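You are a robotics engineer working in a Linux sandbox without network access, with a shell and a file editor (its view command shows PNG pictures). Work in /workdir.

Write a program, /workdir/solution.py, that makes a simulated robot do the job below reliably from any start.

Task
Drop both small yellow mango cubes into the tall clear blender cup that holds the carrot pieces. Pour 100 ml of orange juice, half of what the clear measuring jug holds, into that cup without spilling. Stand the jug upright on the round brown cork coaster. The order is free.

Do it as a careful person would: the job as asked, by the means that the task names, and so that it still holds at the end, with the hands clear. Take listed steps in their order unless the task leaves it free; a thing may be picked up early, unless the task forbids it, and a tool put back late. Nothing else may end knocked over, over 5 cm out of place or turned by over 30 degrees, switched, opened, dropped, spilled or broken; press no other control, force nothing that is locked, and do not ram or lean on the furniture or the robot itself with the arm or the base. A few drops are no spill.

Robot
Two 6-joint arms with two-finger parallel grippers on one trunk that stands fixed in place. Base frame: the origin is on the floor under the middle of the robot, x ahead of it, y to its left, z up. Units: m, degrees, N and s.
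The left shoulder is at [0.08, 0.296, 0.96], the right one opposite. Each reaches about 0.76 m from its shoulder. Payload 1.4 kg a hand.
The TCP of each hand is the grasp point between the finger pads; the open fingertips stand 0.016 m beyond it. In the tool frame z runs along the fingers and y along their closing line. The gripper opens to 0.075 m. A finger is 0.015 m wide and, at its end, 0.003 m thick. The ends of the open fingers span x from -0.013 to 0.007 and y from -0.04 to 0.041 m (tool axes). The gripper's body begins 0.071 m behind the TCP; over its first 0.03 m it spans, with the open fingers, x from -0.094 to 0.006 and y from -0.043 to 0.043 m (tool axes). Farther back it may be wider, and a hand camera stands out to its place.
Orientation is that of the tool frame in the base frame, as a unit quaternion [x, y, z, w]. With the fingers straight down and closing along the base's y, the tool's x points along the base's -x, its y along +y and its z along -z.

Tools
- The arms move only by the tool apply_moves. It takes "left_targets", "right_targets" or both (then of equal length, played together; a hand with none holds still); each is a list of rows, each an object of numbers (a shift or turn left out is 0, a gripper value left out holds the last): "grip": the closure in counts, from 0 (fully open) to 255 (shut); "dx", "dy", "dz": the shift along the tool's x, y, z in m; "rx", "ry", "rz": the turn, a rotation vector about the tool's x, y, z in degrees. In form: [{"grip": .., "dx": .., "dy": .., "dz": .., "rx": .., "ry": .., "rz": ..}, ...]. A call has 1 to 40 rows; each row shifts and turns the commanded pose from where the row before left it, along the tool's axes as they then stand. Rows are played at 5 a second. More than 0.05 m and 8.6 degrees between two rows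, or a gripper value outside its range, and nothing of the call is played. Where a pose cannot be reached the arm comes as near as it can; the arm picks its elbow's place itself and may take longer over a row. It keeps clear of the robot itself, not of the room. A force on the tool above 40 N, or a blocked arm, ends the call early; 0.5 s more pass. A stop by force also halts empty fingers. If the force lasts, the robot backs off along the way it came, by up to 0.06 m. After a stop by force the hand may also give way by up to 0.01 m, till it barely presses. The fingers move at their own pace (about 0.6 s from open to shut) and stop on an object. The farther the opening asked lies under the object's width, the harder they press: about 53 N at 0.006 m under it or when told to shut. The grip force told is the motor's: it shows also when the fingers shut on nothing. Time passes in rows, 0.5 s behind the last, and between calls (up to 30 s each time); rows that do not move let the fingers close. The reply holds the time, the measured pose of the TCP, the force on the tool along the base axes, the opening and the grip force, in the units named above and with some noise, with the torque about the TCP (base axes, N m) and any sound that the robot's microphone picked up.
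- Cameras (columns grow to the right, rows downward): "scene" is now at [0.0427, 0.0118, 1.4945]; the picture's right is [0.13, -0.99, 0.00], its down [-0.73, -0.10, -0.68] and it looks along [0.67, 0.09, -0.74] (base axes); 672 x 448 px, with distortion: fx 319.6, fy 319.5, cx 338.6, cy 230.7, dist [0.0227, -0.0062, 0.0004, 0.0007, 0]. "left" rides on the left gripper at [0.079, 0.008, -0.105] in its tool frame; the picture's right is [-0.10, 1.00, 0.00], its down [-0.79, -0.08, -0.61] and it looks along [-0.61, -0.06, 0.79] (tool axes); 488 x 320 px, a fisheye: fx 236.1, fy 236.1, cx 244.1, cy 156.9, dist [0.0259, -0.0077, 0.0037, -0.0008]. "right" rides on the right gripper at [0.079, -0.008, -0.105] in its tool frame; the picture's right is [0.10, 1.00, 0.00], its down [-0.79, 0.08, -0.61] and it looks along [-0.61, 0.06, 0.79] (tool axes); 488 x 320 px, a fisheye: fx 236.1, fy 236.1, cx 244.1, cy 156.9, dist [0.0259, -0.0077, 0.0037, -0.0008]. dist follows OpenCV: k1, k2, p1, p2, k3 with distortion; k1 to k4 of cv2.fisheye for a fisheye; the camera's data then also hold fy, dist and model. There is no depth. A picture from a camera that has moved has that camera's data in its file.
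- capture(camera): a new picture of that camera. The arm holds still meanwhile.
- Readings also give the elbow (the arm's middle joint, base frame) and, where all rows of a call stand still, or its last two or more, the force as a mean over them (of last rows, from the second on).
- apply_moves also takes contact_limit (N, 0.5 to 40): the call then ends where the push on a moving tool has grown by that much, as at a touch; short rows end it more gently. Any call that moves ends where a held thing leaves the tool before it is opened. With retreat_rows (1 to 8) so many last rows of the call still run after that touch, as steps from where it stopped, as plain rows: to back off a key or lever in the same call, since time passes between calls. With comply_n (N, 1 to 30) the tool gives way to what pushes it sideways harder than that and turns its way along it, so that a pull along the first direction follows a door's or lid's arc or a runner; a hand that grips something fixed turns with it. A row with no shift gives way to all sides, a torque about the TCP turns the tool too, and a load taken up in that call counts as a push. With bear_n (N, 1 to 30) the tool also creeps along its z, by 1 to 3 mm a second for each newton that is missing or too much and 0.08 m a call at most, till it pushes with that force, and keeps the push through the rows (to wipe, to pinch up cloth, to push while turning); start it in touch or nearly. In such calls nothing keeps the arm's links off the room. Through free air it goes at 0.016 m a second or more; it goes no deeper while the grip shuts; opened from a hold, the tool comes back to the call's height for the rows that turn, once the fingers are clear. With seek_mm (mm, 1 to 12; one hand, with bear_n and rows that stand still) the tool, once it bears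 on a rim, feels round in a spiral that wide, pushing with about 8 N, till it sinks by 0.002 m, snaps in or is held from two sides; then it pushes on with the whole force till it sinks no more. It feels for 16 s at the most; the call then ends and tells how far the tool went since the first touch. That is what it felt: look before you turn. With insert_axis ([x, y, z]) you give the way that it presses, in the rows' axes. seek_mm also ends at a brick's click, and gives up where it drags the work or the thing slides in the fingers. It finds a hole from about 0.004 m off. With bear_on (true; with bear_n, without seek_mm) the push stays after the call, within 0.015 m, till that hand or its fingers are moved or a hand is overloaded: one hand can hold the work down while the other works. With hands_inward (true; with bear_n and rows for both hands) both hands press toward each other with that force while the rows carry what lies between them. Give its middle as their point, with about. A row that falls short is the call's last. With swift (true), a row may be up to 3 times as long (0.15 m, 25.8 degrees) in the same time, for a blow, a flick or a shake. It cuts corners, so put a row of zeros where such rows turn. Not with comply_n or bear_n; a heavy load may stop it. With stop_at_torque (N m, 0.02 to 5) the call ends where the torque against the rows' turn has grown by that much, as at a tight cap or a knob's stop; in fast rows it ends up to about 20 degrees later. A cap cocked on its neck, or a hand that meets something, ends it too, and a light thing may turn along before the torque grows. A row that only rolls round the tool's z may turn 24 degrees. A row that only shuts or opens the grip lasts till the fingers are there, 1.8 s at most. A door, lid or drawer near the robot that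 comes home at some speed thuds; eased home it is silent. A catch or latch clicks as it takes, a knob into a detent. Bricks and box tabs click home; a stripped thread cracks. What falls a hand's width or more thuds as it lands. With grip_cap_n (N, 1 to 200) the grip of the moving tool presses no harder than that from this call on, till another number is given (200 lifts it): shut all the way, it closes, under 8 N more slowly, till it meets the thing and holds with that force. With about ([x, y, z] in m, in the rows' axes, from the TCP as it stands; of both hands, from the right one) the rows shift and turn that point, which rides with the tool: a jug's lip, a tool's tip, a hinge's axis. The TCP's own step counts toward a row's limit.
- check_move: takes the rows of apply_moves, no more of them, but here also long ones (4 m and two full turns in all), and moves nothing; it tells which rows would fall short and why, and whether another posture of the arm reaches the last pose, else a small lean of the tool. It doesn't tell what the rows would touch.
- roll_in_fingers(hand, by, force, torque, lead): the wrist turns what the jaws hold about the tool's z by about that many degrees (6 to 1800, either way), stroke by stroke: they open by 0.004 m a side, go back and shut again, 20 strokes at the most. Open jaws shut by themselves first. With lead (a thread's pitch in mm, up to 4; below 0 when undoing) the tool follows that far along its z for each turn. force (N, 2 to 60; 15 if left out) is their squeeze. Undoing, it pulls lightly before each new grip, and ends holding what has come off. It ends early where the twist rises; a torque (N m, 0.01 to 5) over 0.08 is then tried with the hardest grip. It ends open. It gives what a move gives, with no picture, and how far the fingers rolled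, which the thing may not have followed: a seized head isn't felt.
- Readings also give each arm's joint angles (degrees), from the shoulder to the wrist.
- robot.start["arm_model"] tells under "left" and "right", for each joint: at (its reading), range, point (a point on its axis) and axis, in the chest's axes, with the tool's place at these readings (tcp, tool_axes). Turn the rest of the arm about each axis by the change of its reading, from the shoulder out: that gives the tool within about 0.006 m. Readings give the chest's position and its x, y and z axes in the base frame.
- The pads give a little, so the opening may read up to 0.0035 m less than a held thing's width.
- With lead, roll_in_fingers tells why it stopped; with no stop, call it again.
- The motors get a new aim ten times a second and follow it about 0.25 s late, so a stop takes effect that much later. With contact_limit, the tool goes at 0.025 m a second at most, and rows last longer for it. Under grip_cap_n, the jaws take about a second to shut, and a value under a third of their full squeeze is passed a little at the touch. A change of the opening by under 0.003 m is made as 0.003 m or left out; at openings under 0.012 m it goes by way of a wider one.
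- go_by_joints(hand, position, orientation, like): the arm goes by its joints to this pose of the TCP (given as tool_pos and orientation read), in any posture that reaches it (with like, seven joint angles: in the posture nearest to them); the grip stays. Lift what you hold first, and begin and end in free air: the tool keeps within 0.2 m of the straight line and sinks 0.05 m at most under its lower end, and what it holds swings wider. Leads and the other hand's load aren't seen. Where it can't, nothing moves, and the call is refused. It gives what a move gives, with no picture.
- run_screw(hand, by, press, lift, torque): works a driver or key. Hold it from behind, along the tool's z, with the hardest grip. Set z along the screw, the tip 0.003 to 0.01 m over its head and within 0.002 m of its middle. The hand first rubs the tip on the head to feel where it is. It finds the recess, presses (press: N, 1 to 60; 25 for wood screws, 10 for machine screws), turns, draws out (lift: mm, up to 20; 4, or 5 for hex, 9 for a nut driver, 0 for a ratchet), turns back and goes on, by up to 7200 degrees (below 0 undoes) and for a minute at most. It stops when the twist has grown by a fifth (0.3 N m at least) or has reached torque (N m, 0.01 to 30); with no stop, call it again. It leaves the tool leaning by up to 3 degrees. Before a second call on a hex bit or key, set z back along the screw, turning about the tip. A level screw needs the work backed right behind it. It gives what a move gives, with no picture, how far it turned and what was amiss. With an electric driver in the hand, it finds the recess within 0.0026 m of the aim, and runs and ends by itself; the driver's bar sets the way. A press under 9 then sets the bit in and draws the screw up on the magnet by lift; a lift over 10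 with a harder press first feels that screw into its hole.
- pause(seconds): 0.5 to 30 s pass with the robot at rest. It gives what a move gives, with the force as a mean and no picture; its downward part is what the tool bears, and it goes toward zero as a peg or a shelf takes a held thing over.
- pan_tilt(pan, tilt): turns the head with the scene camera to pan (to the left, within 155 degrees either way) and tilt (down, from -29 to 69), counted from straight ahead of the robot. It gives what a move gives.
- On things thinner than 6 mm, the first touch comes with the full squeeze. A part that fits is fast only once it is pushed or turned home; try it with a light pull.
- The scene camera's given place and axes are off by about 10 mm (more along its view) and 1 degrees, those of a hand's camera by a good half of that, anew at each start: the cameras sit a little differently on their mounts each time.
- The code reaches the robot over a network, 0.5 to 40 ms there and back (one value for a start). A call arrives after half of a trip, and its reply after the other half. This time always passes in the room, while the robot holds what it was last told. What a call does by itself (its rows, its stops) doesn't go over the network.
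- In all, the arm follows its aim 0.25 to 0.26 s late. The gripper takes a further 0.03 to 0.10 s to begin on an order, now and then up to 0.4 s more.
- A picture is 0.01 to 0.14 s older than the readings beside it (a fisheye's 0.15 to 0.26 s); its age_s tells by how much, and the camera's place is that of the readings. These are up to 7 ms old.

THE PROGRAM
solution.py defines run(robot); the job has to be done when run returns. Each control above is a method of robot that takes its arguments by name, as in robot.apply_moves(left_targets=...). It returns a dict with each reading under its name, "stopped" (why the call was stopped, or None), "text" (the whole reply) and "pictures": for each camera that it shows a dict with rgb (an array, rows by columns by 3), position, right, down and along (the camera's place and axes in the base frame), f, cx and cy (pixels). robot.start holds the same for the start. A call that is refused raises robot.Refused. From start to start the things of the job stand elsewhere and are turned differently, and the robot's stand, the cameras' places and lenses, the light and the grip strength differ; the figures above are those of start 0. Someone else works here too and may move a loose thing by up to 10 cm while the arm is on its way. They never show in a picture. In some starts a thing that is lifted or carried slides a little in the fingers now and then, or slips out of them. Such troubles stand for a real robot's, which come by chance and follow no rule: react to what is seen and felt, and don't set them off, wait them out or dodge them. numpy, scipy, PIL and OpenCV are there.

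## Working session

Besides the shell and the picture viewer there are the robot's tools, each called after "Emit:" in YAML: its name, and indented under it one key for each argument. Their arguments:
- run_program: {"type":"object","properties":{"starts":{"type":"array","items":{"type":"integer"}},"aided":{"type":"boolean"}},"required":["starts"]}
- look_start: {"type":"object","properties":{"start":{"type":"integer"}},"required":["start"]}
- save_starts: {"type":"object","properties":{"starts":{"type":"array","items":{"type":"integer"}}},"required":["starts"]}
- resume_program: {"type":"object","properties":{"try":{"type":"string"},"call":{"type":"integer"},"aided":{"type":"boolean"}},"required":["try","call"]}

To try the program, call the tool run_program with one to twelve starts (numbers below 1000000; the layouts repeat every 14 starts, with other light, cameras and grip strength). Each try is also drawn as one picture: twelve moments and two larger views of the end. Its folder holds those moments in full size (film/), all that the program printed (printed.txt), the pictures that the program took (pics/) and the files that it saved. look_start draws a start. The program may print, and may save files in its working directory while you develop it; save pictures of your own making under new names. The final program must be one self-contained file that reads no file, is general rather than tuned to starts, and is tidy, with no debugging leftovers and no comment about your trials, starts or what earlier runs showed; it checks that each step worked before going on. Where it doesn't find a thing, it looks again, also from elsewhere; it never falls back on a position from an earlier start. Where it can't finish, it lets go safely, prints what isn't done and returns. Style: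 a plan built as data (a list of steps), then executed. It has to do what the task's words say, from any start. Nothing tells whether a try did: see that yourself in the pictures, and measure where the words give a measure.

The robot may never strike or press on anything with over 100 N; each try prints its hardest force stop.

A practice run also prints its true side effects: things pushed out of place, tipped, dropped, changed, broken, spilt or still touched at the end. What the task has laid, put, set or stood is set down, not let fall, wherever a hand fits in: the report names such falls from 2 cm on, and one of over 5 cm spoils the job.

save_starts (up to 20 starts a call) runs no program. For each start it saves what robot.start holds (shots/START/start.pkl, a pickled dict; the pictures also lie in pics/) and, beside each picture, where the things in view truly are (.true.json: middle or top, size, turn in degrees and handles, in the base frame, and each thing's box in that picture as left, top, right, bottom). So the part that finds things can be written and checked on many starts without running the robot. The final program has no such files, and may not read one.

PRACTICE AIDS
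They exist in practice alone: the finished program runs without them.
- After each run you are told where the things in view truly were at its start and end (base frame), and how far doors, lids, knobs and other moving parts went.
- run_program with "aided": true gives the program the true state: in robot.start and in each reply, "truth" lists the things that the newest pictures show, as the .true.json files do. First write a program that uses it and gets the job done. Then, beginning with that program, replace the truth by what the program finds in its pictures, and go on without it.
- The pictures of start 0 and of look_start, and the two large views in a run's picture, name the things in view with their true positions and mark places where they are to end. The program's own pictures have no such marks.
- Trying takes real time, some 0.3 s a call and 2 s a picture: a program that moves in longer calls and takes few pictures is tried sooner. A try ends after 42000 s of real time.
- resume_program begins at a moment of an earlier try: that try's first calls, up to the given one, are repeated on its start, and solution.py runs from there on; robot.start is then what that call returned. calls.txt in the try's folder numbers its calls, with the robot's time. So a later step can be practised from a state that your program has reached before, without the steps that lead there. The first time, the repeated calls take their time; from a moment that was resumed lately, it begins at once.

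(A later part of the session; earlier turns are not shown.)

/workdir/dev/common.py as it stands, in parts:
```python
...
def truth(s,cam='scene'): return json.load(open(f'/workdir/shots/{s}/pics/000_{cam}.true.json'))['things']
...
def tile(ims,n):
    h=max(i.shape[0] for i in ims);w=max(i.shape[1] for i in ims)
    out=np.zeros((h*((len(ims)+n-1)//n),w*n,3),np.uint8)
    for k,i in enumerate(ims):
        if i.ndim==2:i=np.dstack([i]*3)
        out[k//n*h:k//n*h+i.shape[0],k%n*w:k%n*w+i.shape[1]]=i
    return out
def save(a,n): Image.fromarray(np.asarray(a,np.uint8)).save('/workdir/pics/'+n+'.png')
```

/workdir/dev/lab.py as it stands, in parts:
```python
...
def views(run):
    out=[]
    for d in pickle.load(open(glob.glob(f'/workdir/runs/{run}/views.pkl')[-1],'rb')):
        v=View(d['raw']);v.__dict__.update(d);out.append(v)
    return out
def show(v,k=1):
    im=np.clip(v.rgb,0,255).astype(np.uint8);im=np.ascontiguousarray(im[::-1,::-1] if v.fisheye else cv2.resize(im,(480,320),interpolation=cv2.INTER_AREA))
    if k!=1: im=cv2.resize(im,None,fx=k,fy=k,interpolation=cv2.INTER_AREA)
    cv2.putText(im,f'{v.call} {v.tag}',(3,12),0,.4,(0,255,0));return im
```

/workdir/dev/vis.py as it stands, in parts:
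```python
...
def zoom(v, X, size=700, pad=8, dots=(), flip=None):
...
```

```bash
cd /workdir/dev; cat parts/50_job.py hooks.py e3.py lab.py ed.py
```

```text
# ---------------------------------------------------------------- ways to hold and tip the jug

def rim_grasp(azimuth, side):
    """The tool's pose in the jug's frame, pinching the wall so far round from the handle (side 1: jug on the right)."""
    return pose(spin(toward(azimuth + 90), 2.2) @ aim(azimuth - 82 * side, 30), .0575 * toward(azimuth) + .133 * UP)


def tipped_jug(cup, way, tilt):
    """The jug's pose, tipped toward a heading; its lip comes over the cup as its wall clears the cup's rim."""
    R = spin(toward(way + 90), tilt) @ spin(UP, way + 180)
    back, high = (np.interp(tilt, [0, 30, 50, 64], v) for v in ([.08, .048, .016, .012], [.02, .042, .034, .02]))
    return pose(R, at(cup, TABLE + CUP_H + high) - back * toward(way) - R @ LIP)


def standing(place, yaw, z=TABLE):
    return pose(spin(UP, yaw), at(place, z))


def tilt_of(jug):
    return np.degrees(np.arccos(min(jug[2, 2], 1)))


GRASPS = [(azimuth * way, side) for azimuth in (27, 36, 45, 65, 85, 105, 125) for way in (1, -1) for side in (1, -1)]
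TILTS = 0, 15, 30, 42, 54, 66, 78
READY = 54          # degrees of tilt at which the juice is still well short of the lip
ML_PER_DEGREE = 15


# ---------------------------------------------------------------- the job

class Job:
    def __init__(self, robot):
        self.robot, self.reading = robot, robot.start
        self.arms = [Arm(self, 'left'), Arm(self, 'right')]
        self.map = self.counter = self.clutter = None
        self.cup = self.coaster = self.juice = self.handle = None
        self.floor = np.full(GRID.shape[:2], TABLE)
        self.foot = TABLE               # the height that the jug stands at
        self.dropped = 0                # cubes
        self.full = self.left = None    # ml in the jug before pouring, and now

    def other(self, arm):
        return self.arms[arm is self.arms[0]]

    def holder(self):
        return next((arm for arm in self.arms if arm.jug is not None), None)

    def clearance(self, middles, radii, with_jug=True, with_clutter=True):
        """The least gap from each set of balls to the counter, the trunk, the cup and the standing jug."""
        posts = [((0, 0), .11, 1.6)]
        if self.cup is not None:
            posts.append((self.cup, CUP_R + .002, TABLE + CUP_H))
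        if with_jug and self.juice is not None and self.holder() is None:
            place, top = self.juice[:2], self.foot + JUG_H
            if self.handle is None:
                posts.append((place, .108, top))
            else:
                posts += [(place + out * toward(self.handle)[:2], r, top) for out, r in ((0, .061), (.085, .025), (-.05, .02))]
        floor = self.floor[cell(middles)] if with_clutter else TABLE
        least = np.where(middles[..., 0] > .2, middles[..., 2] - floor, 1)
        for place, r, top in posts:
            out, over = norm(middles[..., :2] - place, axis=-1) - r, middles[..., 2] - top
            least = np.minimum(least, np.where((out > 0) & (over > 0), np.hypot(out, over), np.maximum(out, over)))
        return (least - radii).min(-1)

    # ------------------------------------------------------------ looking

    def calibrate(self):
        """Draw both arms back, make the map, and find where the cameras and hands truly are."""
        shots = []
        for arm in self.arms:
            y, views = arm.goal[1, 3], [arm.snap()]
            arm.follow([pose(aim(0, 78), [min(arm.goal[0, 3], .27), y, 1.04]),
                        pose(aim(-15 * arm.sign, 62), [.25, .33 * arm.sign, 1.09])])
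            views.append(arm.snap())
            arm.follow([arm.home])
            views.append(arm.snap())
            arm.mount = find_mount(views, arm.told_mount, float(arm.sense('opening')))
            shots += [(arm, view) for view in views]
        self.robot.pan_tilt(pan=0, tilt=48)
        self.map = Map(View(self.robot.capture(camera='scene')['pictures']['scene']))
        shots = [(arm, view) for arm, view in shots if arm.place(view)]
        if len({arm.side for arm, _ in shots}) < 2:
            raise Trouble("a hand camera's pictures don't match the counter")
        self.map.level([view for _, view in shots])
        for arm, view in shots:
            arm.learn(view)
            arm.goal = arm.where()
        flat = np.concatenate([hit(self.map.view.T, view.ties[1]) for _, view in shots])
        hull = cv2.convexHull(np.stack(cell(flat)[::-1], -1).astype(np.int32))
        self.counter = cv2.fillConvexPoly(np.zeros(GRID.shape[:2], np.uint8), hull, 1) > 0

    def overview(self):
        view = View(self.robot.capture(camera='scene')['pictures']['scene'])
        view.T = view.told @ inv(self.map.view.told) @ self.map.view.T
        if norm(gap(view.told, self.map.view.told)) > .002:
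            self.map.locate(view)
        return view

    def viewpoints(self):
        """Pictures of the counter: from the head, and then, for as long as more are asked for, from elsewhere."""
        yield self.overview()
        for arm in self.arms:
            if arm.jug is None:
                arm.travel(pose(aim(-25 * arm.sign, 52), [.3, .2 * arm.sign, 1.15]))
                yield arm.look()
                arm.travel(arm.home)
        for pan in 25, -25:
            self.robot.pan_tilt(pan=pan, tilt=50)
            view = self.overview()
            self.robot.pan_tilt(pan=0, tilt=48)
            yield view

    def seek(self, name, finder, first=None):
        for view in itertools.chain([first] if first else [], self.viewpoints()):
            found = finder(view)
            if found is not None:
                return found
        raise Trouble(f'{name} is not to be seen')

    def park(self):
        for arm in self.arms:
            if arm.jug is None and norm(gap(arm.goal, arm.home)[:3]) > .03:
                arm.travel(arm.home)

    def survey(self):
        """With the hands drawn back, find the cup, the jug, the coaster, and what else lies about."""
        self.park()
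        view = self.overview()
        self.cup = self.seek('the blender cup', find_cup, view)
        juice = self.seek('the jug', lambda v: find_discs(v)[0], view)
        if self.juice is None or norm(juice[:2] - self.juice[:2]) > .008:
            self.juice, self.handle = juice, None
        self.coaster = find_discs(view)[1]
        things = ndimage.binary_opening(view.plan(np.abs(view.warm)) > .25, np.ones((5, 5)))
        things &= norm(GRID[..., :2] - 1.03 * juice[:2], axis=-1) > .085
        if self.coaster is not None:
            things &= norm(GRID[..., :2] - self.coaster, axis=-1) > .063
        self.clutter = CELL * ndimage.distance_transform_edt(~things)
        self.floor = np.where(self.clutter < .055, TABLE + .05, TABLE)
        return view

    def check_cup(self, views):
        """Bring the cup's place up to date from these hand pictures and the head's; True if it has hardly moved."""
        views, known = [self.overview()] + views, self.cup
        fresh = find_cup(views[0])
        for guess in [known] if fresh is None else [fresh, known]:
            good = [v for v in views if fit_cup([v], guess, (14, 6, 3))[1] > .2]
            if good:
                self.cup = fit_cup(good, guess, (14, 6, 3, 2.5))[0]
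                return norm(self.cup - known) < .012
        raise Trouble('the blender cup is no longer where it was')

    # ------------------------------------------------------------ the mango cubes

    def loose_cubes(self, view):
        """The cubes that a picture shows outside the cup."""
        cup = cv2.convexHull(view.pixels(CUP_POINTS + at(self.cup, TABLE)).astype(np.float32))
        return [p for p in find_cubes(view) if cv2.pointPolygonTest(cup, view.pixels(p).tolist(), False) < 0]

    def over_cup(self, arm, high):
        """The steepest tool pose that an arm can hold this high over the cup's mouth, or None."""
        heading = bearing(self.cup - arm.kin.base[:2])
        for pitch, off in itertools.product(range(45, -15, -5), (0, 20, -20)):
            low, top = (pose(aim(heading + off, pitch), at(self.cup, TABLE + CUP_H + z)) for z in (.025, .055))
            if arm.room([low, top]).min() > ROOM and arm.clearance(top) > .02:
                return shifted(low, (high - .025) * UP)
        return None

    def cube_grasp(self, cube, arms):
        """The arm and tool axes that take a cube most steeply and clearly."""
        options = []
        for arm in arms:
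            if self.over_cup(arm, .03) is None:
                continue
            turns = list(itertools.product(range(-50, 51, 10), range(28, 62, 2)))
            low = np.array([pose(aim(bearing(cube - arm.kin.base) + off, pitch), cube + .008 * UP) for off, pitch in turns])
            room = arm.room(low)
            middles, radii = arm.balls(low)
            clear = np.minimum(self.clearance(np.maximum(middles, [-9, -9, TABLE + .09]), radii, with_clutter=False), .03)
            for (off, pitch), T, r, c in zip(turns, low, room, clear):
                if r > ROOM and c > .004:
                    options.append((pitch - .15 * abs(off) + 800 * c + .3 * min(r, 20), arm, T[:3, :3]))
        if not options:
            raise Trouble('a mango cube lies out of reach')
        return max(options, key=lambda option: option[0])[1:]

    def pick_cube(self, cube, eye):
        """Take the cube that was seen from eye at about this place; returns the arm that holds it."""
        arm, R = self.cube_grasp(cube, self.arms)
        back = toward(bearing(R[:, 2]))
        sights = [(eye, (cube - eye) / norm(cube - eye))]
        arm.grip(.056)
        for away, high, within in (.075, .07, .045), (.035, .045, .02), (.012, .034, .012):
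            above = pose(R, cube + high * UP - away * back)
            if len(sights) == 1:
                arm.travel(above)
            else:
                arm.follow([above], .015)
            sight = sight_cube(arm.look(), cube, within)
            if sight is not None:
                sights.append(sight)
                cube, miss = meeting_point(sights, cube[2], .002)
            if sight is None or miss > .012 or not TABLE < cube[2] < TABLE + .08:
                raise Trouble('the mango cube is no longer where it was')
        rest = min((TABLE, BOARD), key=lambda z: abs(z + CUBE / 2 - cube[2]))
        rest = rest if abs(rest + CUBE / 2 - cube[2]) < .005 else cube[2] - CUBE / 2
        grasp = pose(R, at(cube, rest + .003 - R[2] @ [.007, 0, .016]))
        arm.settle(grasp)
        arm.look()
        arm.settle(grasp)
        width = arm.grip(0, 4)
        arm.follow([shifted(grasp, .03 * UP - .01 * back), shifted(grasp, .06 * UP - .05 * back)], .015)
        if not .012 < width < .04 or arm.sense('opening') < .012:
            raise Trouble('the fingers did not get the mango cube')
        return arm

    def drop_cube(self):
        def cube_and_eye(view):
            return next(((cube, view.T[:3, 3]) for cube in self.loose_cubes(view)), None)

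        arm = self.pick_cube(*self.seek('a mango cube', cube_and_eye, self.survey()))
        for _ in range(3):
            above = self.over_cup(arm, .055)
            if above is None:
                raise Trouble('the blender cup is out of reach')
            arm.travel(above)
            if self.check_cup([arm.look()]):
                break
        arm.settle(pose(above[:3, :3], at(self.cup, TABLE + CUP_H + .025)), .002)
        if arm.sense('opening') < .012:
            raise Trouble('the mango cube slipped out on the way')
        arm.grip(.05)
        arm.follow([above], .015)
        arm.look()
        self.dropped += 1

    # ------------------------------------------------------------ choosing how to move the jug

    def ease(self, arm, grasp, jugs):
        """How easily an arm can take or leave the jug at these poses: 1 is well, under 0 not at all."""
        tools = np.array(jugs) @ grasp
        high = tools.copy()
        high[..., 2, 3] += .045
        room = np.minimum(arm.room(tools), arm.room(high))
        bent = np.degrees(np.abs(arm.kin.solve(tools)[0][..., 4]))
        clear = self.clearance(*arm.balls(tools), with_jug=False)
        return np.minimum.reduce([(room - ROOM) / 15, (clear - .012) / .03, (70 - bent) / 25, np.ones(room.shape)])

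    def free_stands(self, places, z):
        """The jug's poses at these places that keep its handle off the cup."""
        jugs = np.array([standing(p, yaw, z) for p in places for yaw in range(0, 360, 10)])
        balls = JUG_BALLS[:, :3] @ np.swapaxes(jugs[:, :3, :3], 1, 2) + jugs[:, None, :3, 3]
        off_cup = norm(balls[..., :2] - self.cup, axis=-1) - JUG_BALLS[:, 3] - CUP_R
        return jugs[(off_cup[:, 2] > .03) & (off_cup[:, 4] > .012) & (self.clutter[cell(balls[:, 2])] > .01)]

    def spare_stands(self):
        inland = CELL * ndimage.distance_transform_edt(np.pad(self.counter, 1))[1:-1, 1:-1]
        free = (inland > .08) & (self.clutter > .075) & (norm(GRID[..., :2] - self.cup, axis=-1) > .135)
        free &= (GRID[..., 0] < .65) & (np.abs(GRID[..., 1]) < .42)
        if self.coaster is not None:
            free &= norm(GRID[..., :2] - self.coaster, axis=-1) > .115
        return self.free_stands(GRID[::14, ::14][free[::14, ::14]], TABLE)

    def watch_pose(self, arm, grasp, way):
        """Where the other hand best sees the juice from the side during the pour: a merit and the tool pose."""
        helper = self.other(arm)
        jugs = np.array([tipped_jug(self.cup, way, tilt) for tilt in TILTS])
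        deep = put(jugs[-2], [-.04, 0, .01])
        side, far, off = np.array(list(itertools.product(range(-90, 91, 10), (.24, .3, .36), (-30, -15, 0, 15, 30)))).T
        eyes = at(deep, TABLE + CUP_H - .005) - far[:, None] * toward(side)
        tools = np.array([pose(R, eye - R @ helper.mount[:3, 3]) for R, eye in zip((aim(a, 24) for a in side + off), eyes)])
        beside = np.abs(toward(side + 90)[:, :2] @ (self.cup - deep[:2]))
        merit = np.minimum(beside, .12) / .06 - 1 - 2 * (far - .24) - np.abs(off) / 150
        merit[(helper.room(tools) < ROOM + 4) | (self.clearance(*helper.balls(tools), with_jug=False) < .03)] = -1
        theirs, their_radii = arm.balls(jugs @ grasp, inv(grasp))
        for i in np.argsort(-merit):
            if merit[i] > 0 and balls_apart(theirs, their_radii, *helper.balls(tools[i])).min() > .04:
                return merit[i], tools[i]
        return -1, None

    def pour_way(self, arm, grasp):
        """The best heading to tip the jug toward: its ease, the heading, and the watching hand's pose."""
        ways = np.arange(-180, 180, 6)
        jugs = np.array([[tipped_jug(self.cup, way, tilt) for tilt in TILTS] for way in ways])
        ease = np.minimum((arm.room(jugs @ grasp).min(1) - ROOM - 4) / 15, 1)
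        ease[self.clearance(*arm.balls(jugs @ grasp), with_jug=False).min(1) < .02] = -1
        best = -1, None, None
        for i in np.flatnonzero(ease > 0):
            merit, watch = self.watch_pose(arm, grasp, ways[i])
            if min(merit, ease[i]) > best[0]:
                best = min(merit, ease[i]), ways[i], watch
        return best

    def plan_lifts(self, pour, held=None):
        """The fewest and easiest lifts that get the juice poured (if asked) and the jug onto the coaster.

        Returns the first of them: the arm, its grasp, whether it pours, and the poses that it may leave the jug in.
        """
        holds = [(arm, rim_grasp(*g), abs(g[0]) < 50) for arm in self.arms for g in GRASPS]
        if held:
            holds.append((held, inv(held.jug), False))
        spare, last = self.spare_stands(), self.free_stands([self.coaster], TABLE + COASTER_H)

        def price(ease):
            return np.where(ease > 0, .8 * (1 - ease) ** 2, np.inf)

        def prices(jugs):
            return np.array([price(self.ease(arm, grasp, jugs)) for arm, grasp, _ in holds])

        via = prices(spare) + 2 * np.maximum(.19 - norm(spare[:, :2, 3] - self.cup, axis=1), 0)
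        leave, stands = np.c_[via, prices(last)], np.r_[spare, last]
        tipping = np.array([price(np.array(self.pour_way(arm, grasp)[0])) if pour and fit else np.inf
                            for arm, grasp, fit in holds])
        after = np.r_[np.full(len(spare), np.inf), np.zeros(len(last))]     # the cost from each stand on, once poured
        before = np.full(len(stands), np.inf)
        for _ in range(3):
            emptied = (leave + after).min(1)
            filled = np.minimum((leave + before).min(1), tipping + emptied)
            after[:len(spare)] = (1 + via + emptied[:, None]).min(0)
            before[:len(spare)] = (1 + via + filled[:, None]).min(0)
        total = filled if pour else emptied
        if not held:
            total = total + prices([standing(self.juice, self.handle, self.foot)])[:, 0]
        i = len(holds) - 1 if held else total.argmin()
        if not np.isfinite(total[i]):
            raise Trouble('the jug cannot be brought to where it is needed')
        pours = pour and tipping[i] + emptied[i] <= filled[i]
        cost = leave[i] + (before if pour and not pours else after) + .3 * norm(stands[:, :2, 3] - self.juice[:2], axis=1)
        cost += .001 * np.degrees(np.abs(holds[i][0].kin.solve(stands @ holds[i][1])[0][:, 4]))
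        return holds[i][0], holds[i][1], pours, stands[cost.argmin()]

    # ------------------------------------------------------------ handling the jug

    def inspect_jug(self):
        """Look at the standing jug from nearby, till its place and the way its handle points are sure."""
        arm = min(self.arms, key=lambda a: norm(self.juice[:2] - a.kin.base[:2]))
        views = [self.overview()]
        arm.grip(0, 10)
        for round_by in 25, -25, 55, -55, 0:
            poses = np.array([pose(aim(heading, pitch), at(self.juice, z) - back * toward(heading))
                              for heading in [bearing(self.juice - arm.kin.base) + round_by]
                              for z in (1.09, 1.12) for back in (.11, .15) for pitch in (58, 52, 46, 40)])
            poses = poses[(arm.room(poses) > ROOM) & (arm.clearance(poses) > CLEAR)]
            if not len(poses):
                continue
            arm.travel(poses[0])
            views.append(arm.look())
            juice, seen = fit_juice(views, self.juice, self.foot)
            if seen < .4:
                raise Trouble('the jug is no longer where it was')
            handle, lead = find_handle(views, juice, self.foot)
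            if len(views) > 2 and lead > .12:
                self.juice, self.handle = juice, handle
                return
        raise Trouble("the jug's handle is not to be made out")

    def see_held_jug(self, arm):
        """Bring the jug's pose in the fingers up to date; returns how far its foot has moved in them."""
        view = arm.look()
        tool = view.T @ inv(arm.mount)
        jug, score = find_held_jug(view, tool @ arm.jug, tool[:3, 3])
        if score < .45:
            raise Trouble('the jug is not between the fingers')
        before, arm.jug = arm.jug, inv(tool) @ jug
        return norm(gap(arm.jug, before)[:3])

    def lift_jug(self, arm, grasp):
        jug = standing(self.juice, self.handle, self.foot)
        above = shifted(jug @ grasp, .042 * UP)
        if norm(gap(self.other(arm).goal, self.other(arm).home)[:3]) > .03:
            self.other(arm).travel(self.other(arm).home)
        arm.grip(.036)
        arm.travel(above)
        arm.look()
        arm.settle(above, .002)
        arm.settle(jug @ grasp)
        arm.look()
        arm.settle(jug @ grasp)
        arm.grip(0, 15)
        if not .002 < arm.grip(0) < .011:
            arm.grip(.036)
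            arm.follow([above], .01)
            raise Trouble("the fingers did not get the jug's wall")
        arm.jug, arm.load = inv(arm.where()) @ jug, self.weight()
        arm.follow([shifted(arm.goal, .035 * UP)], .01)
        self.see_held_jug(arm)

    def weight(self):
        return .38 + .62 * (juice_ml(self.juice[2]) if self.left is None else self.left) / 200

    def stand_jug(self, arm, stand):
        arm.travel(shifted(stand, .035 * UP) @ inv(arm.jug))
        self.see_held_jug(arm)
        arm.settle(shifted(stand, .012 * UP) @ inv(arm.jug))
        self.see_held_jug(arm)
        arm.settle(shifted(stand, .005 * UP) @ inv(arm.jug))
        down = shifted(stand, -.001 * UP) @ inv(arm.jug)
        arm.follow([down], .003)
        arm.load, arm.trim = 0., np.zeros(6)
        arm.follow([down], .006, 1.5)
        arm.grip(.036)
        arm.jug = None
        self.foot, self.handle = stand[2, 3], bearing(stand[:3, 0])
        self.juice = at(stand[:3, 3], self.juice[2] if self.left is None else juice_level(self.left))
        arm.follow([shifted(down, .046 * UP)], .012)

    def take_jug(self, pour):
        """Pick the jug up by a hold that serves for pouring, or for reaching the coaster; restand it as need be."""
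        for _ in range(4):
            self.survey()
            if self.coaster is None:
                self.coaster = self.seek('the coaster', lambda v: find_discs(v)[1])
            self.inspect_jug()
            arm, grasp, pours, stand = self.plan_lifts(pour)
            self.lift_jug(arm, grasp)
            if pours or not pour:
                return
            self.stand_jug(arm, stand)
        raise Trouble('no hold on the jug serves')

    def pour(self):
        arm = self.holder()
        helper = self.other(arm)
        _, way, watch = self.pour_way(arm, inv(arm.jug))
        if way is None:
            raise Trouble('the jug cannot be tipped over the cup from this hold')
        arm.travel(tipped_jug(self.cup, way, 0) @ inv(arm.jug))
        helper.grip(0, 10)
        helper.travel(watch)
        self.check_cup([helper.look()])
        self.see_held_jug(arm)

        def tip(start, end, turn, rest=0):
            tilts = np.linspace(start, end, int(abs(end - start) / 6) + 2)[1:]
            arm.follow([tipped_jug(self.cup, way, tilt) @ inv(arm.jug) for tilt in tilts], .012, turn, rest)

        def measure():
            arm.look()
            self.overview()
            return measure_tipped_juice(helper.look(), arm.where() @ arm.jug, self.left or juice_ml(self.juice[2]))[0]

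        arm.settle(tipped_jug(self.cup, way, 0) @ inv(arm.jug), .003)
        for start, end in (0, 35), (35, READY):
            tip(start, end, 2.5)
            self.see_held_jug(arm)
            arm.settle(tipped_jug(self.cup, way, end) @ inv(arm.jug), .002)
        self.full = self.left = measure()
        tilt = READY
        while self.full - self.left < POUR_ML - 5 and tilt < 78:
            more = 3 if tilt < 60 else 1
            tip(tilt, tilt + more, .5, 8)
            tilt += more
            self.left = measure()
            arm.load = self.weight()
        tip(tilt, READY, 3, 8)
        self.left = measure()
        tip(READY, 0, 3)
        self.park()

    def put_jug_away(self):
        for _ in range(3):
            if self.holder() is None:
                self.take_jug(False)
            arm, _, _, stand = self.plan_lifts(False, self.holder())
            self.stand_jug(arm, stand)
            if stand[2, 3] > TABLE:
                self.park()
                return



# ---- development hooks
import pickle, traceback
OUT, SEEN = [], []
np.set_printoptions(precision=1, suppress=True, linewidth=200)
U6 = np.array([1e3] * 3 + [57.3] * 3)
def say(*a): OUT.append(' '.join(f'{x:.4g}' if isinstance(x, (float, np.floating)) else str(x) for x in a))
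def things(r, name): return [o for o in r.get('truth') or [] if o['name'] == name]
class Spy:
    def __init__(s, robot): s._r = robot; s.start = robot.start; s.Refused = robot.Refused; s.n = 0; s.last = robot.start
    def __getattr__(s, name):
        def call(**kw):
            r = getattr(s._r, name)(**kw); s.n += 1; s.last = r
            if r['stopped'] or 'out of reach' in r['text'] or 'sound' in r['text'] or 'heard' in r['text']:
                say('  #%d' % s.n, r['stopped'], [l for l in r['text'].split('\n') if 'reach' in l or 'sound' in l or 'heard' in l])
            return r
        return call
_vi = View.__init__
def _view(self, p):
    _vi(self, p); self.raw = p; self.call = SPY.n; self.truth = SPY.last.get('truth'); self.tag = ''; SEEN.append(self)
View.__init__ = _view
def dev(fn):
    def run(robot):
        global SPY
        SPY = Spy(robot)
        try: fn(SPY)
        except Exception: say(traceback.format_exc()); print(OUT[-1][-600:])
        pickle.dump([{k: x for k, x in v.__dict__.items() if k not in ('rgb', 'stone', 'hidden', 'warm', 'tint')} for v in SEEN], open('views.pkl', 'wb'))
        open('out.txt', 'w').write('\n'.join(OUT) + '\n')
    return run

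def trace(owner, name, fmt):
    f = owner[name] if isinstance(owner, dict) else getattr(owner, name)
    def g(*a, **k):
        try: r = f(*a, **k)
        except Trouble as e: say('#%d' % SPY.n, name, 'TROUBLE', e); raise
        try: t = fmt(r, *a, **k)
        except Exception as e: t = ['fmt', repr(e)]
        if t is not None: say('#%d' % SPY.n, name, *t)
        return r
    if isinstance(owner, dict): owner[name] = g
    else: setattr(owner, name, g)
def tj():
    j = things(SPY.last, 'measuring jug')
    return j and 'TRUE %s %s %s' % (np.array(j[0]['centre']) * 1e3, j[0]['yaw'], j[0]['tilt']) or ''
def inhand(jug):
    G = inv(jug); az = bearing(G[:3, 3]); side = 1 if wrap(az - bearing(G[:3, 2])) > 0 else -1
    return 'az %.1f side %d' % (az, side), gap(pose(spin(UP, -az), [0, 0, 0]) @ G, rim_grasp(0, side)) * U6
def tagged(v, **k): v.__dict__.update(k); return ''
G_ = globals()
trace(Arm, 'place', lambda r, a, v: (tagged(v, mount=a.mount, side=a.side, jug=None if a.job.holder() is None else a.job.holder().where() @ a.job.holder().jug, cup=a.job.cup) or None) if r and norm(gap(v.T @ inv(a.mount), nudged(v.read, a._effect(v.read) @ a.bias))[:3]) < .006 or a.job.counter is None else [tagged(v, mount=a.mount, side=a.side, jug=None if a.job.holder() is None else a.job.holder().where() @ a.job.holder().jug, cup=a.job.cup), a.side, r and len(v.ties[0]), gap(v.T @ inv(a.mount), nudged(v.read, a._effect(v.read) @ a.bias)) * U6 if r else ''])
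trace(Arm, 'grip', lambda r, a, o, f=200: [a.side, o, f, '->', r, a.sense('finger_force'), gap(a.where(), a.goal) * U6] if o == 0 and f != 10 or a.jug is not None else None)
trace(Job, 'calibrate', lambda r, j: [gap(j.map.view.T, j.map.view.told) * U6] + [gap(a.where(), a.read()) * U6 for a in j.arms])
trace(Job, 'survey', lambda r, j: [tagged(r, tag='survey', counter=j.counter), 'cup', j.cup * 1e3, 'juice', j.juice * 1e3, 'coaster', j.coaster is not None and j.coaster * 1e3, 'cubes', *[p[:2] * 1e3 for p in j.loose_cubes(r)]])
trace(Job, 'check_cup', lambda r, j, vs: [tagged(vs[0], tag='cup'), r, j.cup * 1e3, [round(float(fit_cup([v], j.cup)[1]), 2) for v in [SEEN[-1]] + vs], (fit_cup(vs[:1], j.cup)[0] - j.cup) * 1e3])
trace(Job, 'cube_grasp', lambda r, j, c, *a: [r[0].side, c * 1e3, 'heading %.0f pitch %.0f' % (bearing(r[1][:, 2]), np.degrees(np.arcsin(-r[1][2, 2])))])
trace(G_, 'meeting_point', lambda r, s, *a: [tagged(SEEN[-1], tag='cube', cube=r[0]), r[0] * 1e3, 'miss %.1f' % (r[1] * 1e3)] if len(s) > 3 or tagged(SEEN[-1], tag='cube', cube=r[0]) else None)
trace(G_, 'find_handle', lambda r, vs, p, *a: [tagged(vs[-1], tag='inspect', juice=p), len(vs), '%.0f lead %.2f' % r, p * 1e3, '%.1f ml' % juice_ml(p[2]), tj()])
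trace(G_, 'find_held_jug', lambda r, v, g, p: [tagged(v, tag='held', guess=g, found=r[0]), '%.2f' % r[1], *inhand(inv(v.T @ inv(v.mount)) @ r[0]), put(r[0], [.0185, 0, .0725]) * 1e3, 'yaw %.0f tilt %.1f' % (bearing(r[0][:3, 0]), tilt_of(r[0])), tj()])
trace(G_, 'measure_tipped_juice', lambda r, v, j, ml: [tagged(v, tag='wedge', jug=j, ml=r[0], off=r[1]), '%.1f ml' % r[0], r[1] * 1e3, '%.2f tilt %.1f' % (r[2], tilt_of(j)), 'lip', (put(j, LIP) - at(v.cup, 1.09)) * 1e3, tj()[-3:]])
trace(Job, 'plan_lifts', lambda r, j, *a: [r[0].side, inhand(inv(r[1]))[0], 'pours', r[2], r[3][:3, 3] * 1e3, '%.0f' % bearing(r[3][:3, 0])])
trace(Job, 'stand_jug', lambda r, j, a, s: [s[:3, 3] * 1e3, 't', j.reading['clock']])
@dev
def run(robot):
    job = Job(robot); job.calibrate()
    for i in range(2):
        try: job.drop_cube()
        except Trouble as e: say('TROUBLE', e)
    job.take_jug(True); job.pour(); job.put_jug_away(); job.survey(); job.inspect_jug(); job.park()
import glob,pickle,json,time,sys
for f in sorted(glob.glob('/workdir/dev/parts/*.py')): exec(compile(open(f).read(),f,'exec'))
from common import tile,save,start,truth,thing
from vis import zoom
np.set_printoptions(precision=1,suppress=True,linewidth=170)
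U6=np.array([1e3]*3+[57.3]*3)
def views(run):
    out=[]
    for d in pickle.load(open(glob.glob(f'/workdir/runs/{run}/views.pkl')[-1],'rb')):
        v=View(d['raw']);v.__dict__.update(d);out.append(v)
    return out
def show(v,k=1):
    im=np.clip(v.rgb,0,255).astype(np.uint8);im=np.ascontiguousarray(im[::-1,::-1] if v.fisheye else cv2.resize(im,(480,320),interpolation=cv2.INTER_AREA))
    if k!=1: im=cv2.resize(im,None,fx=k,fy=k,interpolation=cv2.INTER_AREA)
    cv2.putText(im,f'{v.call} {v.tag}',(3,12),0,.4,(0,255,0));return im
def sub(p,a,b):
    import glob; p=glob.glob('/workdir/dev/parts/'+p+'*')[0] if p[0].isdigit() else p
    s=open(p).read(); assert a in s,(p,a); open(p,'w').write(s.replace(a,b))
def between(p,a,b,new):
    import glob; p=glob.glob('/workdir/dev/parts/'+p+'*')[0] if p[0].isdigit() else p
    s=open(p).read(); i=s.index(a); j=s.index(b,i+1) if b else len(s); open(p,'w').write(s[:i]+new+s[j:])
```

View /workdir/runs/005_start2/film.png

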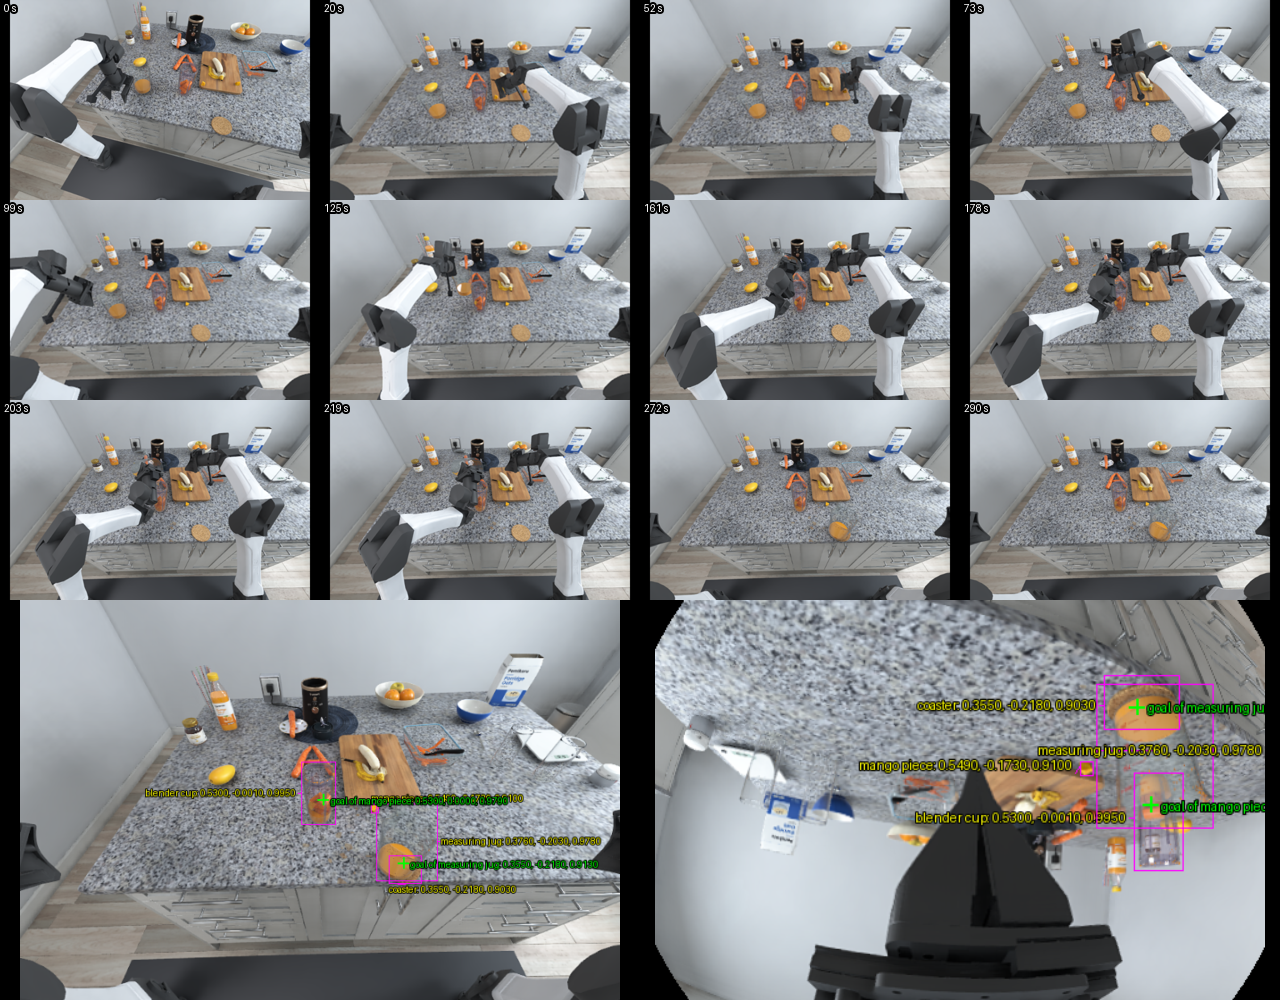

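```bash
cd /workdir/dev; cat common.py; grep -n "def zoom" -A14 vis.py; cat > t.py <<'E'
from lab import *
V=views('005_start2')
print([(i,v.call,v.tag) for i,v in enumerate(V)])
vs=[v for v in V if 13<v.call<60 and v.fisheye]
save(tile([show(v) for v in vs],4),'z')
E
python t.py; cat ../runs/005_start2/printed.txt; sed -n 14,30p ../runs/005_start2/calls.txt | cut -c1-200
```

```text
import json,pickle,numpy as np,cv2
from PIL import Image
def start(s): return pickle.load(open(f'/workdir/shots/{s}/start.pkl','rb'))
def truth(s,cam='scene'): return json.load(open(f'/workdir/shots/{s}/pics/000_{cam}.true.json'))['things']
def thing(t,n): return [o for o in t if o['name']==n]
def project(p,X):
    X=np.atleast_2d(np.asarray(X,float))-np.array(p['position'])
    x,y,z=X@np.array(p['right']),X@np.array(p['down']),X@np.array(p['along'])
    d=p['dist']
    if p['model']=='fisheye':
        r=np.hypot(x,y);th=np.arctan2(r,z);t2=th*th
        td=th*(1+t2*(d[0]+t2*(d[1]+t2*(d[2]+t2*d[3]))))
        s=td/np.maximum(r,1e-9);u,v=x*s,y*s
    else:
        x=x/z;y=y/z;r2=x*x+y*y;k=1+r2*(d[0]+r2*(d[1]+r2*d[4]))
        u=x*k+2*d[2]*x*y+d[3]*(r2+2*x*x);v=y*k+d[2]*(r2+2*y*y)+2*d[3]*x*y
    return np.stack([p['f']*u+p['cx'],p['fy']*v+p['cy']],-1)
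def tile(ims,n):
    h=max(i.shape[0] for i in ims);w=max(i.shape[1] for i in ims)
    out=np.zeros((h*((len(ims)+n-1)//n),w*n,3),np.uint8)
    for k,i in enumerate(ims):
        if i.ndim==2:i=np.dstack([i]*3)
        out[k//n*h:k//n*h+i.shape[0],k%n*w:k%n*w+i.shape[1]]=i
    return out
def save(a,n): Image.fromarray(np.asarray(a,np.uint8)).save('/workdir/pics/'+n+'.png')
146:def zoom(v, X, size=700, pad=8, dots=(), flip=None):
147-    uv = v.pixels(X); lo = uv.min(0) - pad; hi = uv.max(0) + pad; k = size / (hi - lo).max()
148-    sg = -1 if (v.fisheye if flip is None else flip) else 1
149-    o = lo if sg > 0 else hi
150-    M = np.array([[sg * k, 0, -sg * k * o[0]], [0, sg * k, -sg * k * o[1]]])
151-    im = np.clip(cv2.warpAffine(v.rgb, M, tuple(((hi - lo) * k).astype(int)), flags=cv2.INTER_CUBIC), 0, 255).astype(np.uint8)
152-    for D, col in zip(dots, [(0, 255, 0), (0, 0, 255), (255, 0, 255), (0, 255, 255)] * 3):
153-        for p in v.pixels(D): cv2.circle(im, tuple(np.round(M @ [*p, 1]).astype(int)), 1, col, -1)
154-    return im
155-
156-def dirv(a): return np.array([np.cos(np.radians(a)), np.sin(np.radians(a)), 0])
157-def spin(axis, deg): return rot(np.asarray(axis, float) * np.radians(deg))
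158-
159-def find_mount(views, told, opening):
160-    """camera in the tool frame, from the outline of the open fingers"""
[(0, 0, ''), (1, 0, ''), (2, 1, ''), (3, 3, ''), (4, 5, ''), (5, 6, ''), (6, 8, ''), (7, 10, ''), (8, 12, ''), (9, 13, 'survey'), (10, 16, 'cube'), (11, 18, 'cube'), (12, 20, 'cube'), (13, 24, ''), (14, 29, 'survey'), (15, 32, 'cube'), (16, 34, 'cube'), (17, 36, 'cube'), (18, 42, ''), (19, 51, 'cup'), (20, 52, ''), (21, 58, ''), (22, 60, 'survey'), (23, 61, ''), (24, 64, 'inspect'), (25, 66, 'inspect'), (26, 69, ''), (27, 75, ''), (28, 80, 'held'), (29, 84, 'cup'), (30, 85, ''), (31, 86, 'held'), (32, 91, 'held'), (33, 96, 'held'), (34, 102, ''), (35, 103, ''), (36, 104, 'wedge'), (37, 106, ''), (38, 107, ''), (39, 108, 'wedge'), (40, 110, ''), (41, 111, ''), (42, 112, 'wedge'), (43, 114, ''), (44, 115, ''), (45, 116, 'wedge'), (46, 118, ''), (47, 119, ''), (48, 120, 'wedge'), (49, 122, ''), (50, 123, ''), (51, 124, 'wedge'), (52, 126, ''), (53, 127, ''), (54, 128, 'wedge'), (55, 130, ''), (56, 131, ''), (57, 132, 'wedge'), (58, 134, ''), (59, 135, ''), (60, 136, 'wedge'), (61, 138, ''), (62, 139, ''), (63, 140, 'wedge'), (64, 142, ''), (65, 143, ''), (66, 144, 'wedge'), (67, 146, ''), (68, 147, ''), (69, 148, 'wedge'), (70, 150, ''), (71, 151, ''), (72, 152, 'wedge'), (73, 154, ''), (74, 155, ''), (75, 156, 'wedge'), (76, 158, ''), (77, 159, ''), (78, 160, 'wedge'), (79, 162, ''), (80, 163, ''), (81, 164, 'wedge'), (82, 166, ''), (83, 167, ''), (84, 168, 'wedge'), (85, 173, 'held'), (86, 176, 'held'), (87, 187, 'survey'), (88, 188, ''), (89, 190, ''), (90, 191, ''), (91, 194, 'inspect'), (92, 196, 'inspect')]
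14 15.4 s apply_moves
15 19.6 s apply_moves
16 19.6 s capture
17 21.8 s apply_moves
18 21.9 s capture
19 23.6 s apply_moves
20 23.6 s capture
21 25.5 s apply_moves
22 26.7 s apply_moves
23 27.9 s apply_moves
24 27.9 s capture
25 29.3 s apply_moves
26 33.5 s apply_moves
27 35.6 s apply_moves
28 40.1 s apply_moves
29 40.1 s capture
30 42.4 s apply_moves
```

View /workdir/pics/z.png

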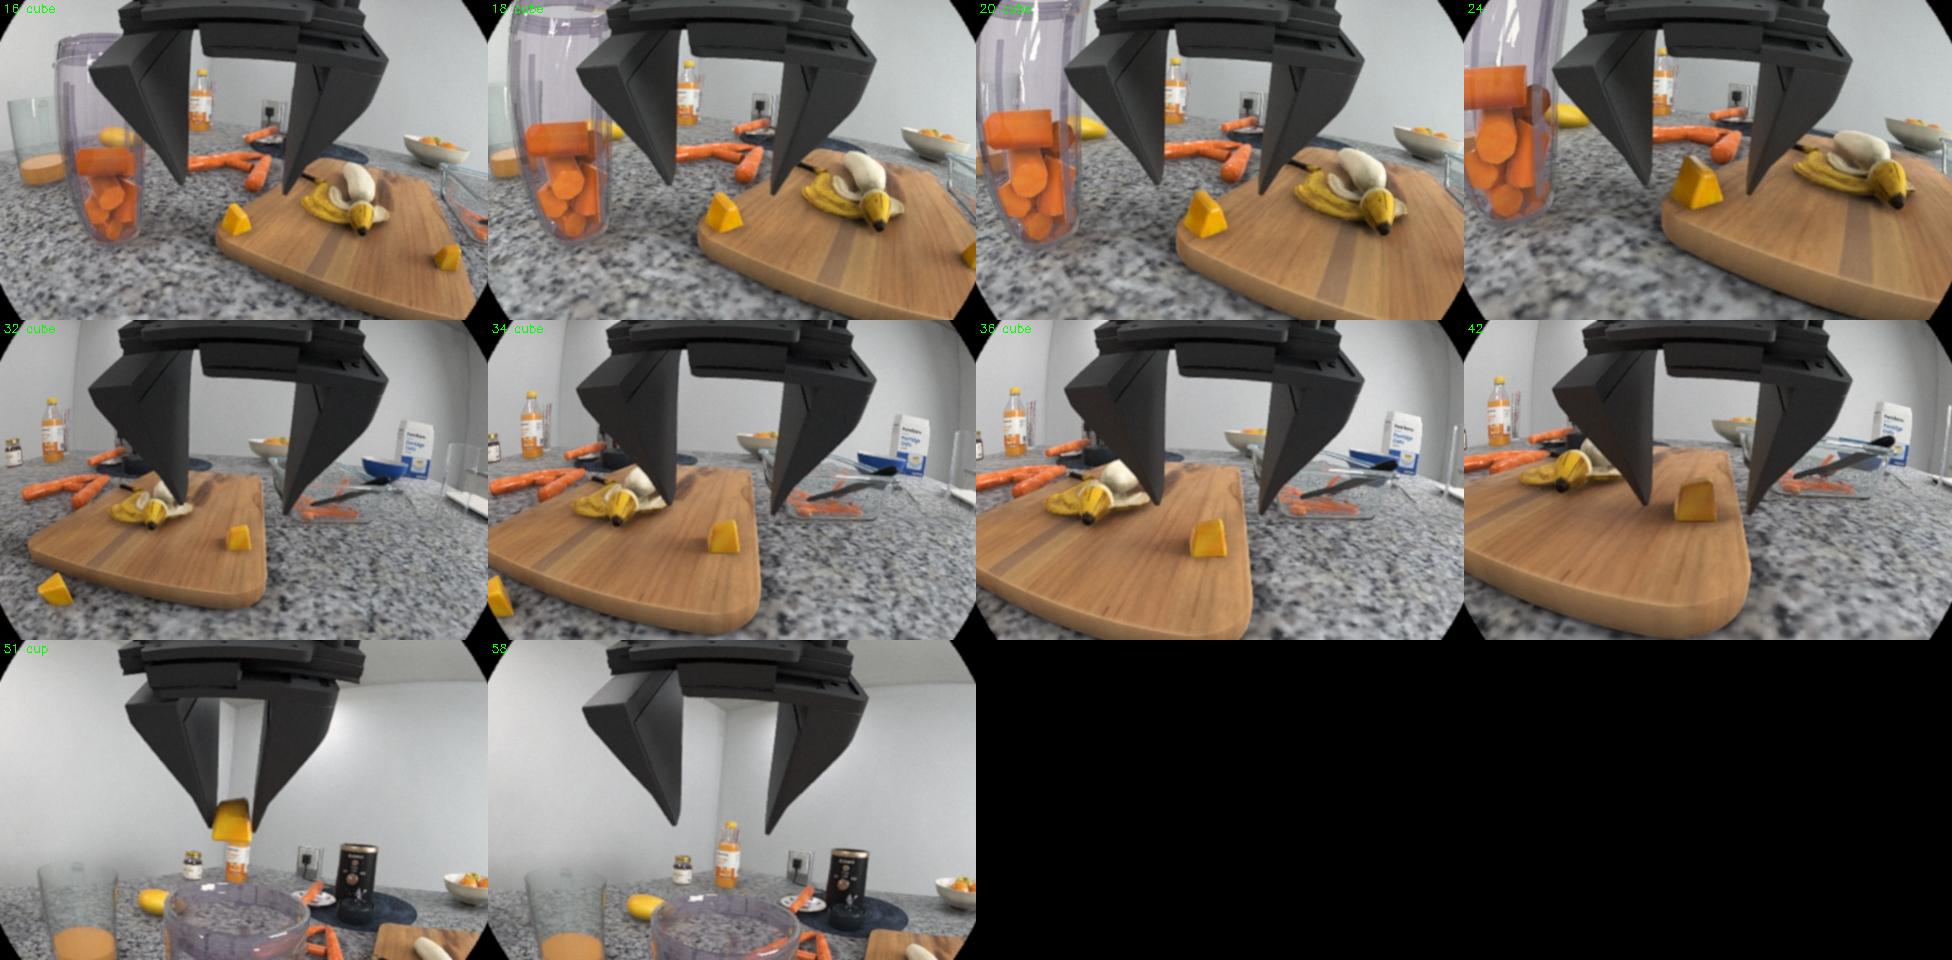

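```bash
cd /workdir/dev; cat > t.py <<'E'
from lab import *
V=views('005_start2')
for i in (9,13,14,15,18,19,21,22):
    v=V[i]; print(v.call,[{k:o[k] for k in o if k!='name'} for o in v.truth if 'mango p' in o['name']])
for s in range(14): print(s,[(o['centre'],o['size'],o['yaw'],o['tilt']) for o in truth(s) if 'mango p' in o['name']])
ims=[]
box=np.array(list(itertools.product((-.017,.017),repeat=3)))
for i in (10,11,12,13): ims.append(zoom(V[i],box+V[12].cube,400,2))
for i in (15,16): ims.append(zoom(V[i],box+[.549,-.173,.91],400,2))
for i in (91,92): ims.append(zoom(V[i],box+[.549,-.173,.91],400,2))
for i in (10,15,17,18): ims.append(zoom(V[i],box+V[17].cube,400,2))
save(tile(ims,4),'z')
E
python t.py
```

```text
13 [{'centre': [0.603, -0.109, 0.933], 'size': [0.024, 0.022, 0.024], 'yaw': 162.0, 'tilt': 0, 'foot_top_z': [0.921, 0.945]}, {'centre': [0.652, -0.312, 0.932], 'size': [0.023, 0.023, 0.022], 'yaw': 12.0, 'tilt': 0, 'foot_top_z': [0.922, 0.943]}]
24 [{'centre': [0.603, -0.109, 0.933], 'size': [0.024, 0.022, 0.024], 'yaw': 162.0, 'tilt': 0, 'foot_top_z': [0.921, 0.945]}, {'centre': [0.652, -0.312, 0.932], 'size': [0.023, 0.023, 0.022], 'yaw': 12.0, 'tilt': 0, 'foot_top_z': [0.922, 0.943]}]
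29 [{'centre': [0.549, -0.173, 0.91], 'size': [0.024, 0.022, 0.024], 'yaw': 58.0, 'tilt': 94, 'foot_top_z': [0.898, 0.922]}, {'centre': [0.652, -0.312, 0.932], 'size': [0.023, 0.023, 0.022], 'yaw': 12.0, 'tilt': 0, 'foot_top_z': [0.922, 0.943]}]
32 [{'centre': [0.549, -0.173, 0.91], 'size': [0.024, 0.022, 0.024], 'yaw': 58.0, 'tilt': 94, 'foot_top_z': [0.898, 0.922]}, {'centre': [0.652, -0.312, 0.932], 'size': [0.023, 0.023, 0.022], 'yaw': 12.0, 'tilt': 0, 'foot_top_z': [0.922, 0.943]}]
42 [{'centre': [0.549, -0.173, 0.91], 'size': [0.024, 0.022, 0.024], 'yaw': 58.0, 'tilt': 94, 'foot_top_z': [0.898, 0.922]}, {'centre': [0.652, -0.312, 0.932], 'size': [0.023, 0.023, 0.022], 'yaw': 12.0, 'tilt': 0, 'foot_top_z': [0.922, 0.943]}]
51 [{'centre': [0.549, -0.173, 0.91], 'size': [0.024, 0.022, 0.024], 'yaw': 58.0, 'tilt': 94, 'foot_top_z': [0.898, 0.922]}, {'centre': [0.517, 0.0, 1.143], 'size': [0.023, 0.023, 0.022], 'yaw': 38.0, 'tilt': 18, 'foot_top_z': [1.129, 1.158]}]
58 [{'centre': [0.549, -0.173, 0.91], 'size': [0.024, 0.022, 0.024], 'yaw': 58.0, 'tilt': 94, 'foot_top_z': [0.898, 0.922]}, {'centre': [0.525, 0.024, 0.966], 'size': [0.023, 0.023, 0.022], 'yaw': -11.0, 'tilt': 73, 'foot_top_z': [0.947, 0.984]}]
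60 [{'centre': [0.549, -0.173, 0.91], 'size': [0.024, 0.022, 0.024], 'yaw': 58.0, 'tilt': 94, 'foot_top_z': [0.898, 0.922]}, {'centre': [0.525, 0.024, 0.966], 'size': [0.023, 0.023, 0.022], 'yaw': -11.0, 'tilt': 73, 'foot_top_z': [0.947, 0.984]}]
0 [([0.627, -0.159, 0.933], [0.024, 0.022, 0.024], 178.0, 0), ([0.593, -0.296, 0.932], [0.023, 0.023, 0.022], 89.0, 0)]
1 [([0.606, -0.175, 0.933], [0.024, 0.022, 0.024], 140.0, 0), ([0.655, -0.339, 0.932], [0.023, 0.023, 0.022], 11.0, 0)]
2 [([0.603, -0.109, 0.933], [0.024, 0.022, 0.024], 162.0, 0), ([0.652, -0.312, 0.932], [0.023, 0.023, 0.022], 12.0, 0)]
3 [([0.603, -0.217, 0.933], [0.024, 0.022, 0.024], 136.0, 0), ([0.614, -0.34, 0.932], [0.023, 0.023, 0.022], 119.0, 0)]
4 [([0.615, -0.049, 0.933], [0.024, 0.022, 0.024], -33.0, 0), ([0.685, -0.208, 0.932], [0.023, 0.023, 0.022], -95.0, 0)]
5 [([0.641, -0.088, 0.933], [0.024, 0.022, 0.024], 91.0, 0), ([0.643, -0.229, 0.932], [0.023, 0.023, 0.022], 65.0, 0)]
6 [([0.612, -0.049, 0.933], [0.024, 0.022, 0.024], 147.0, 0), ([0.684, -0.195, 0.932], [0.023, 0.023, 0.022], 35.0, 0)]
7 [([0.623, 0.08, 0.933], [0.024, 0.022, 0.024], 131.0, 0), ([0.665, -0.081, 0.932], [0.023, 0.023, 0.022], 164.0, 0)]
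8 [([0.651, -0.158, 0.933], [0.024, 0.022, 0.024], -71.0, 0), ([0.67, -0.295, 0.932], [0.023, 0.023, 0.022], -171.0, 0)]
9 [([0.623, -0.106, 0.933], [0.024, 0.022, 0.024], -149.0, 0), ([0.63, -0.307, 0.932], [0.023, 0.023, 0.022], 130.0, 0)]
10 [([0.609, -0.257, 0.933], [0.024, 0.022, 0.024], 88.0, 0), ([0.648, -0.314, 0.932], [0.023, 0.023, 0.022], -28.0, 0)]
11 [([0.594, -0.187, 0.933], [0.024, 0.022, 0.024], 10.0, 0), ([0.657, -0.282, 0.932], [0.023, 0.023, 0.022], -167.0, 0)]
12 [([0.644, -0.175, 0.933], [0.024, 0.022, 0.024], 59.0, 0), ([0.717, -0.244, 0.932], [0.023, 0.023, 0.022], 142.0, 0)]
13 [([0.673, -0.261, 0.933], [0.024, 0.022, 0.024], -83.0, 0), ([0.734, -0.292, 0.932], [0.023, 0.023, 0.022], 176.0, 0)]
```

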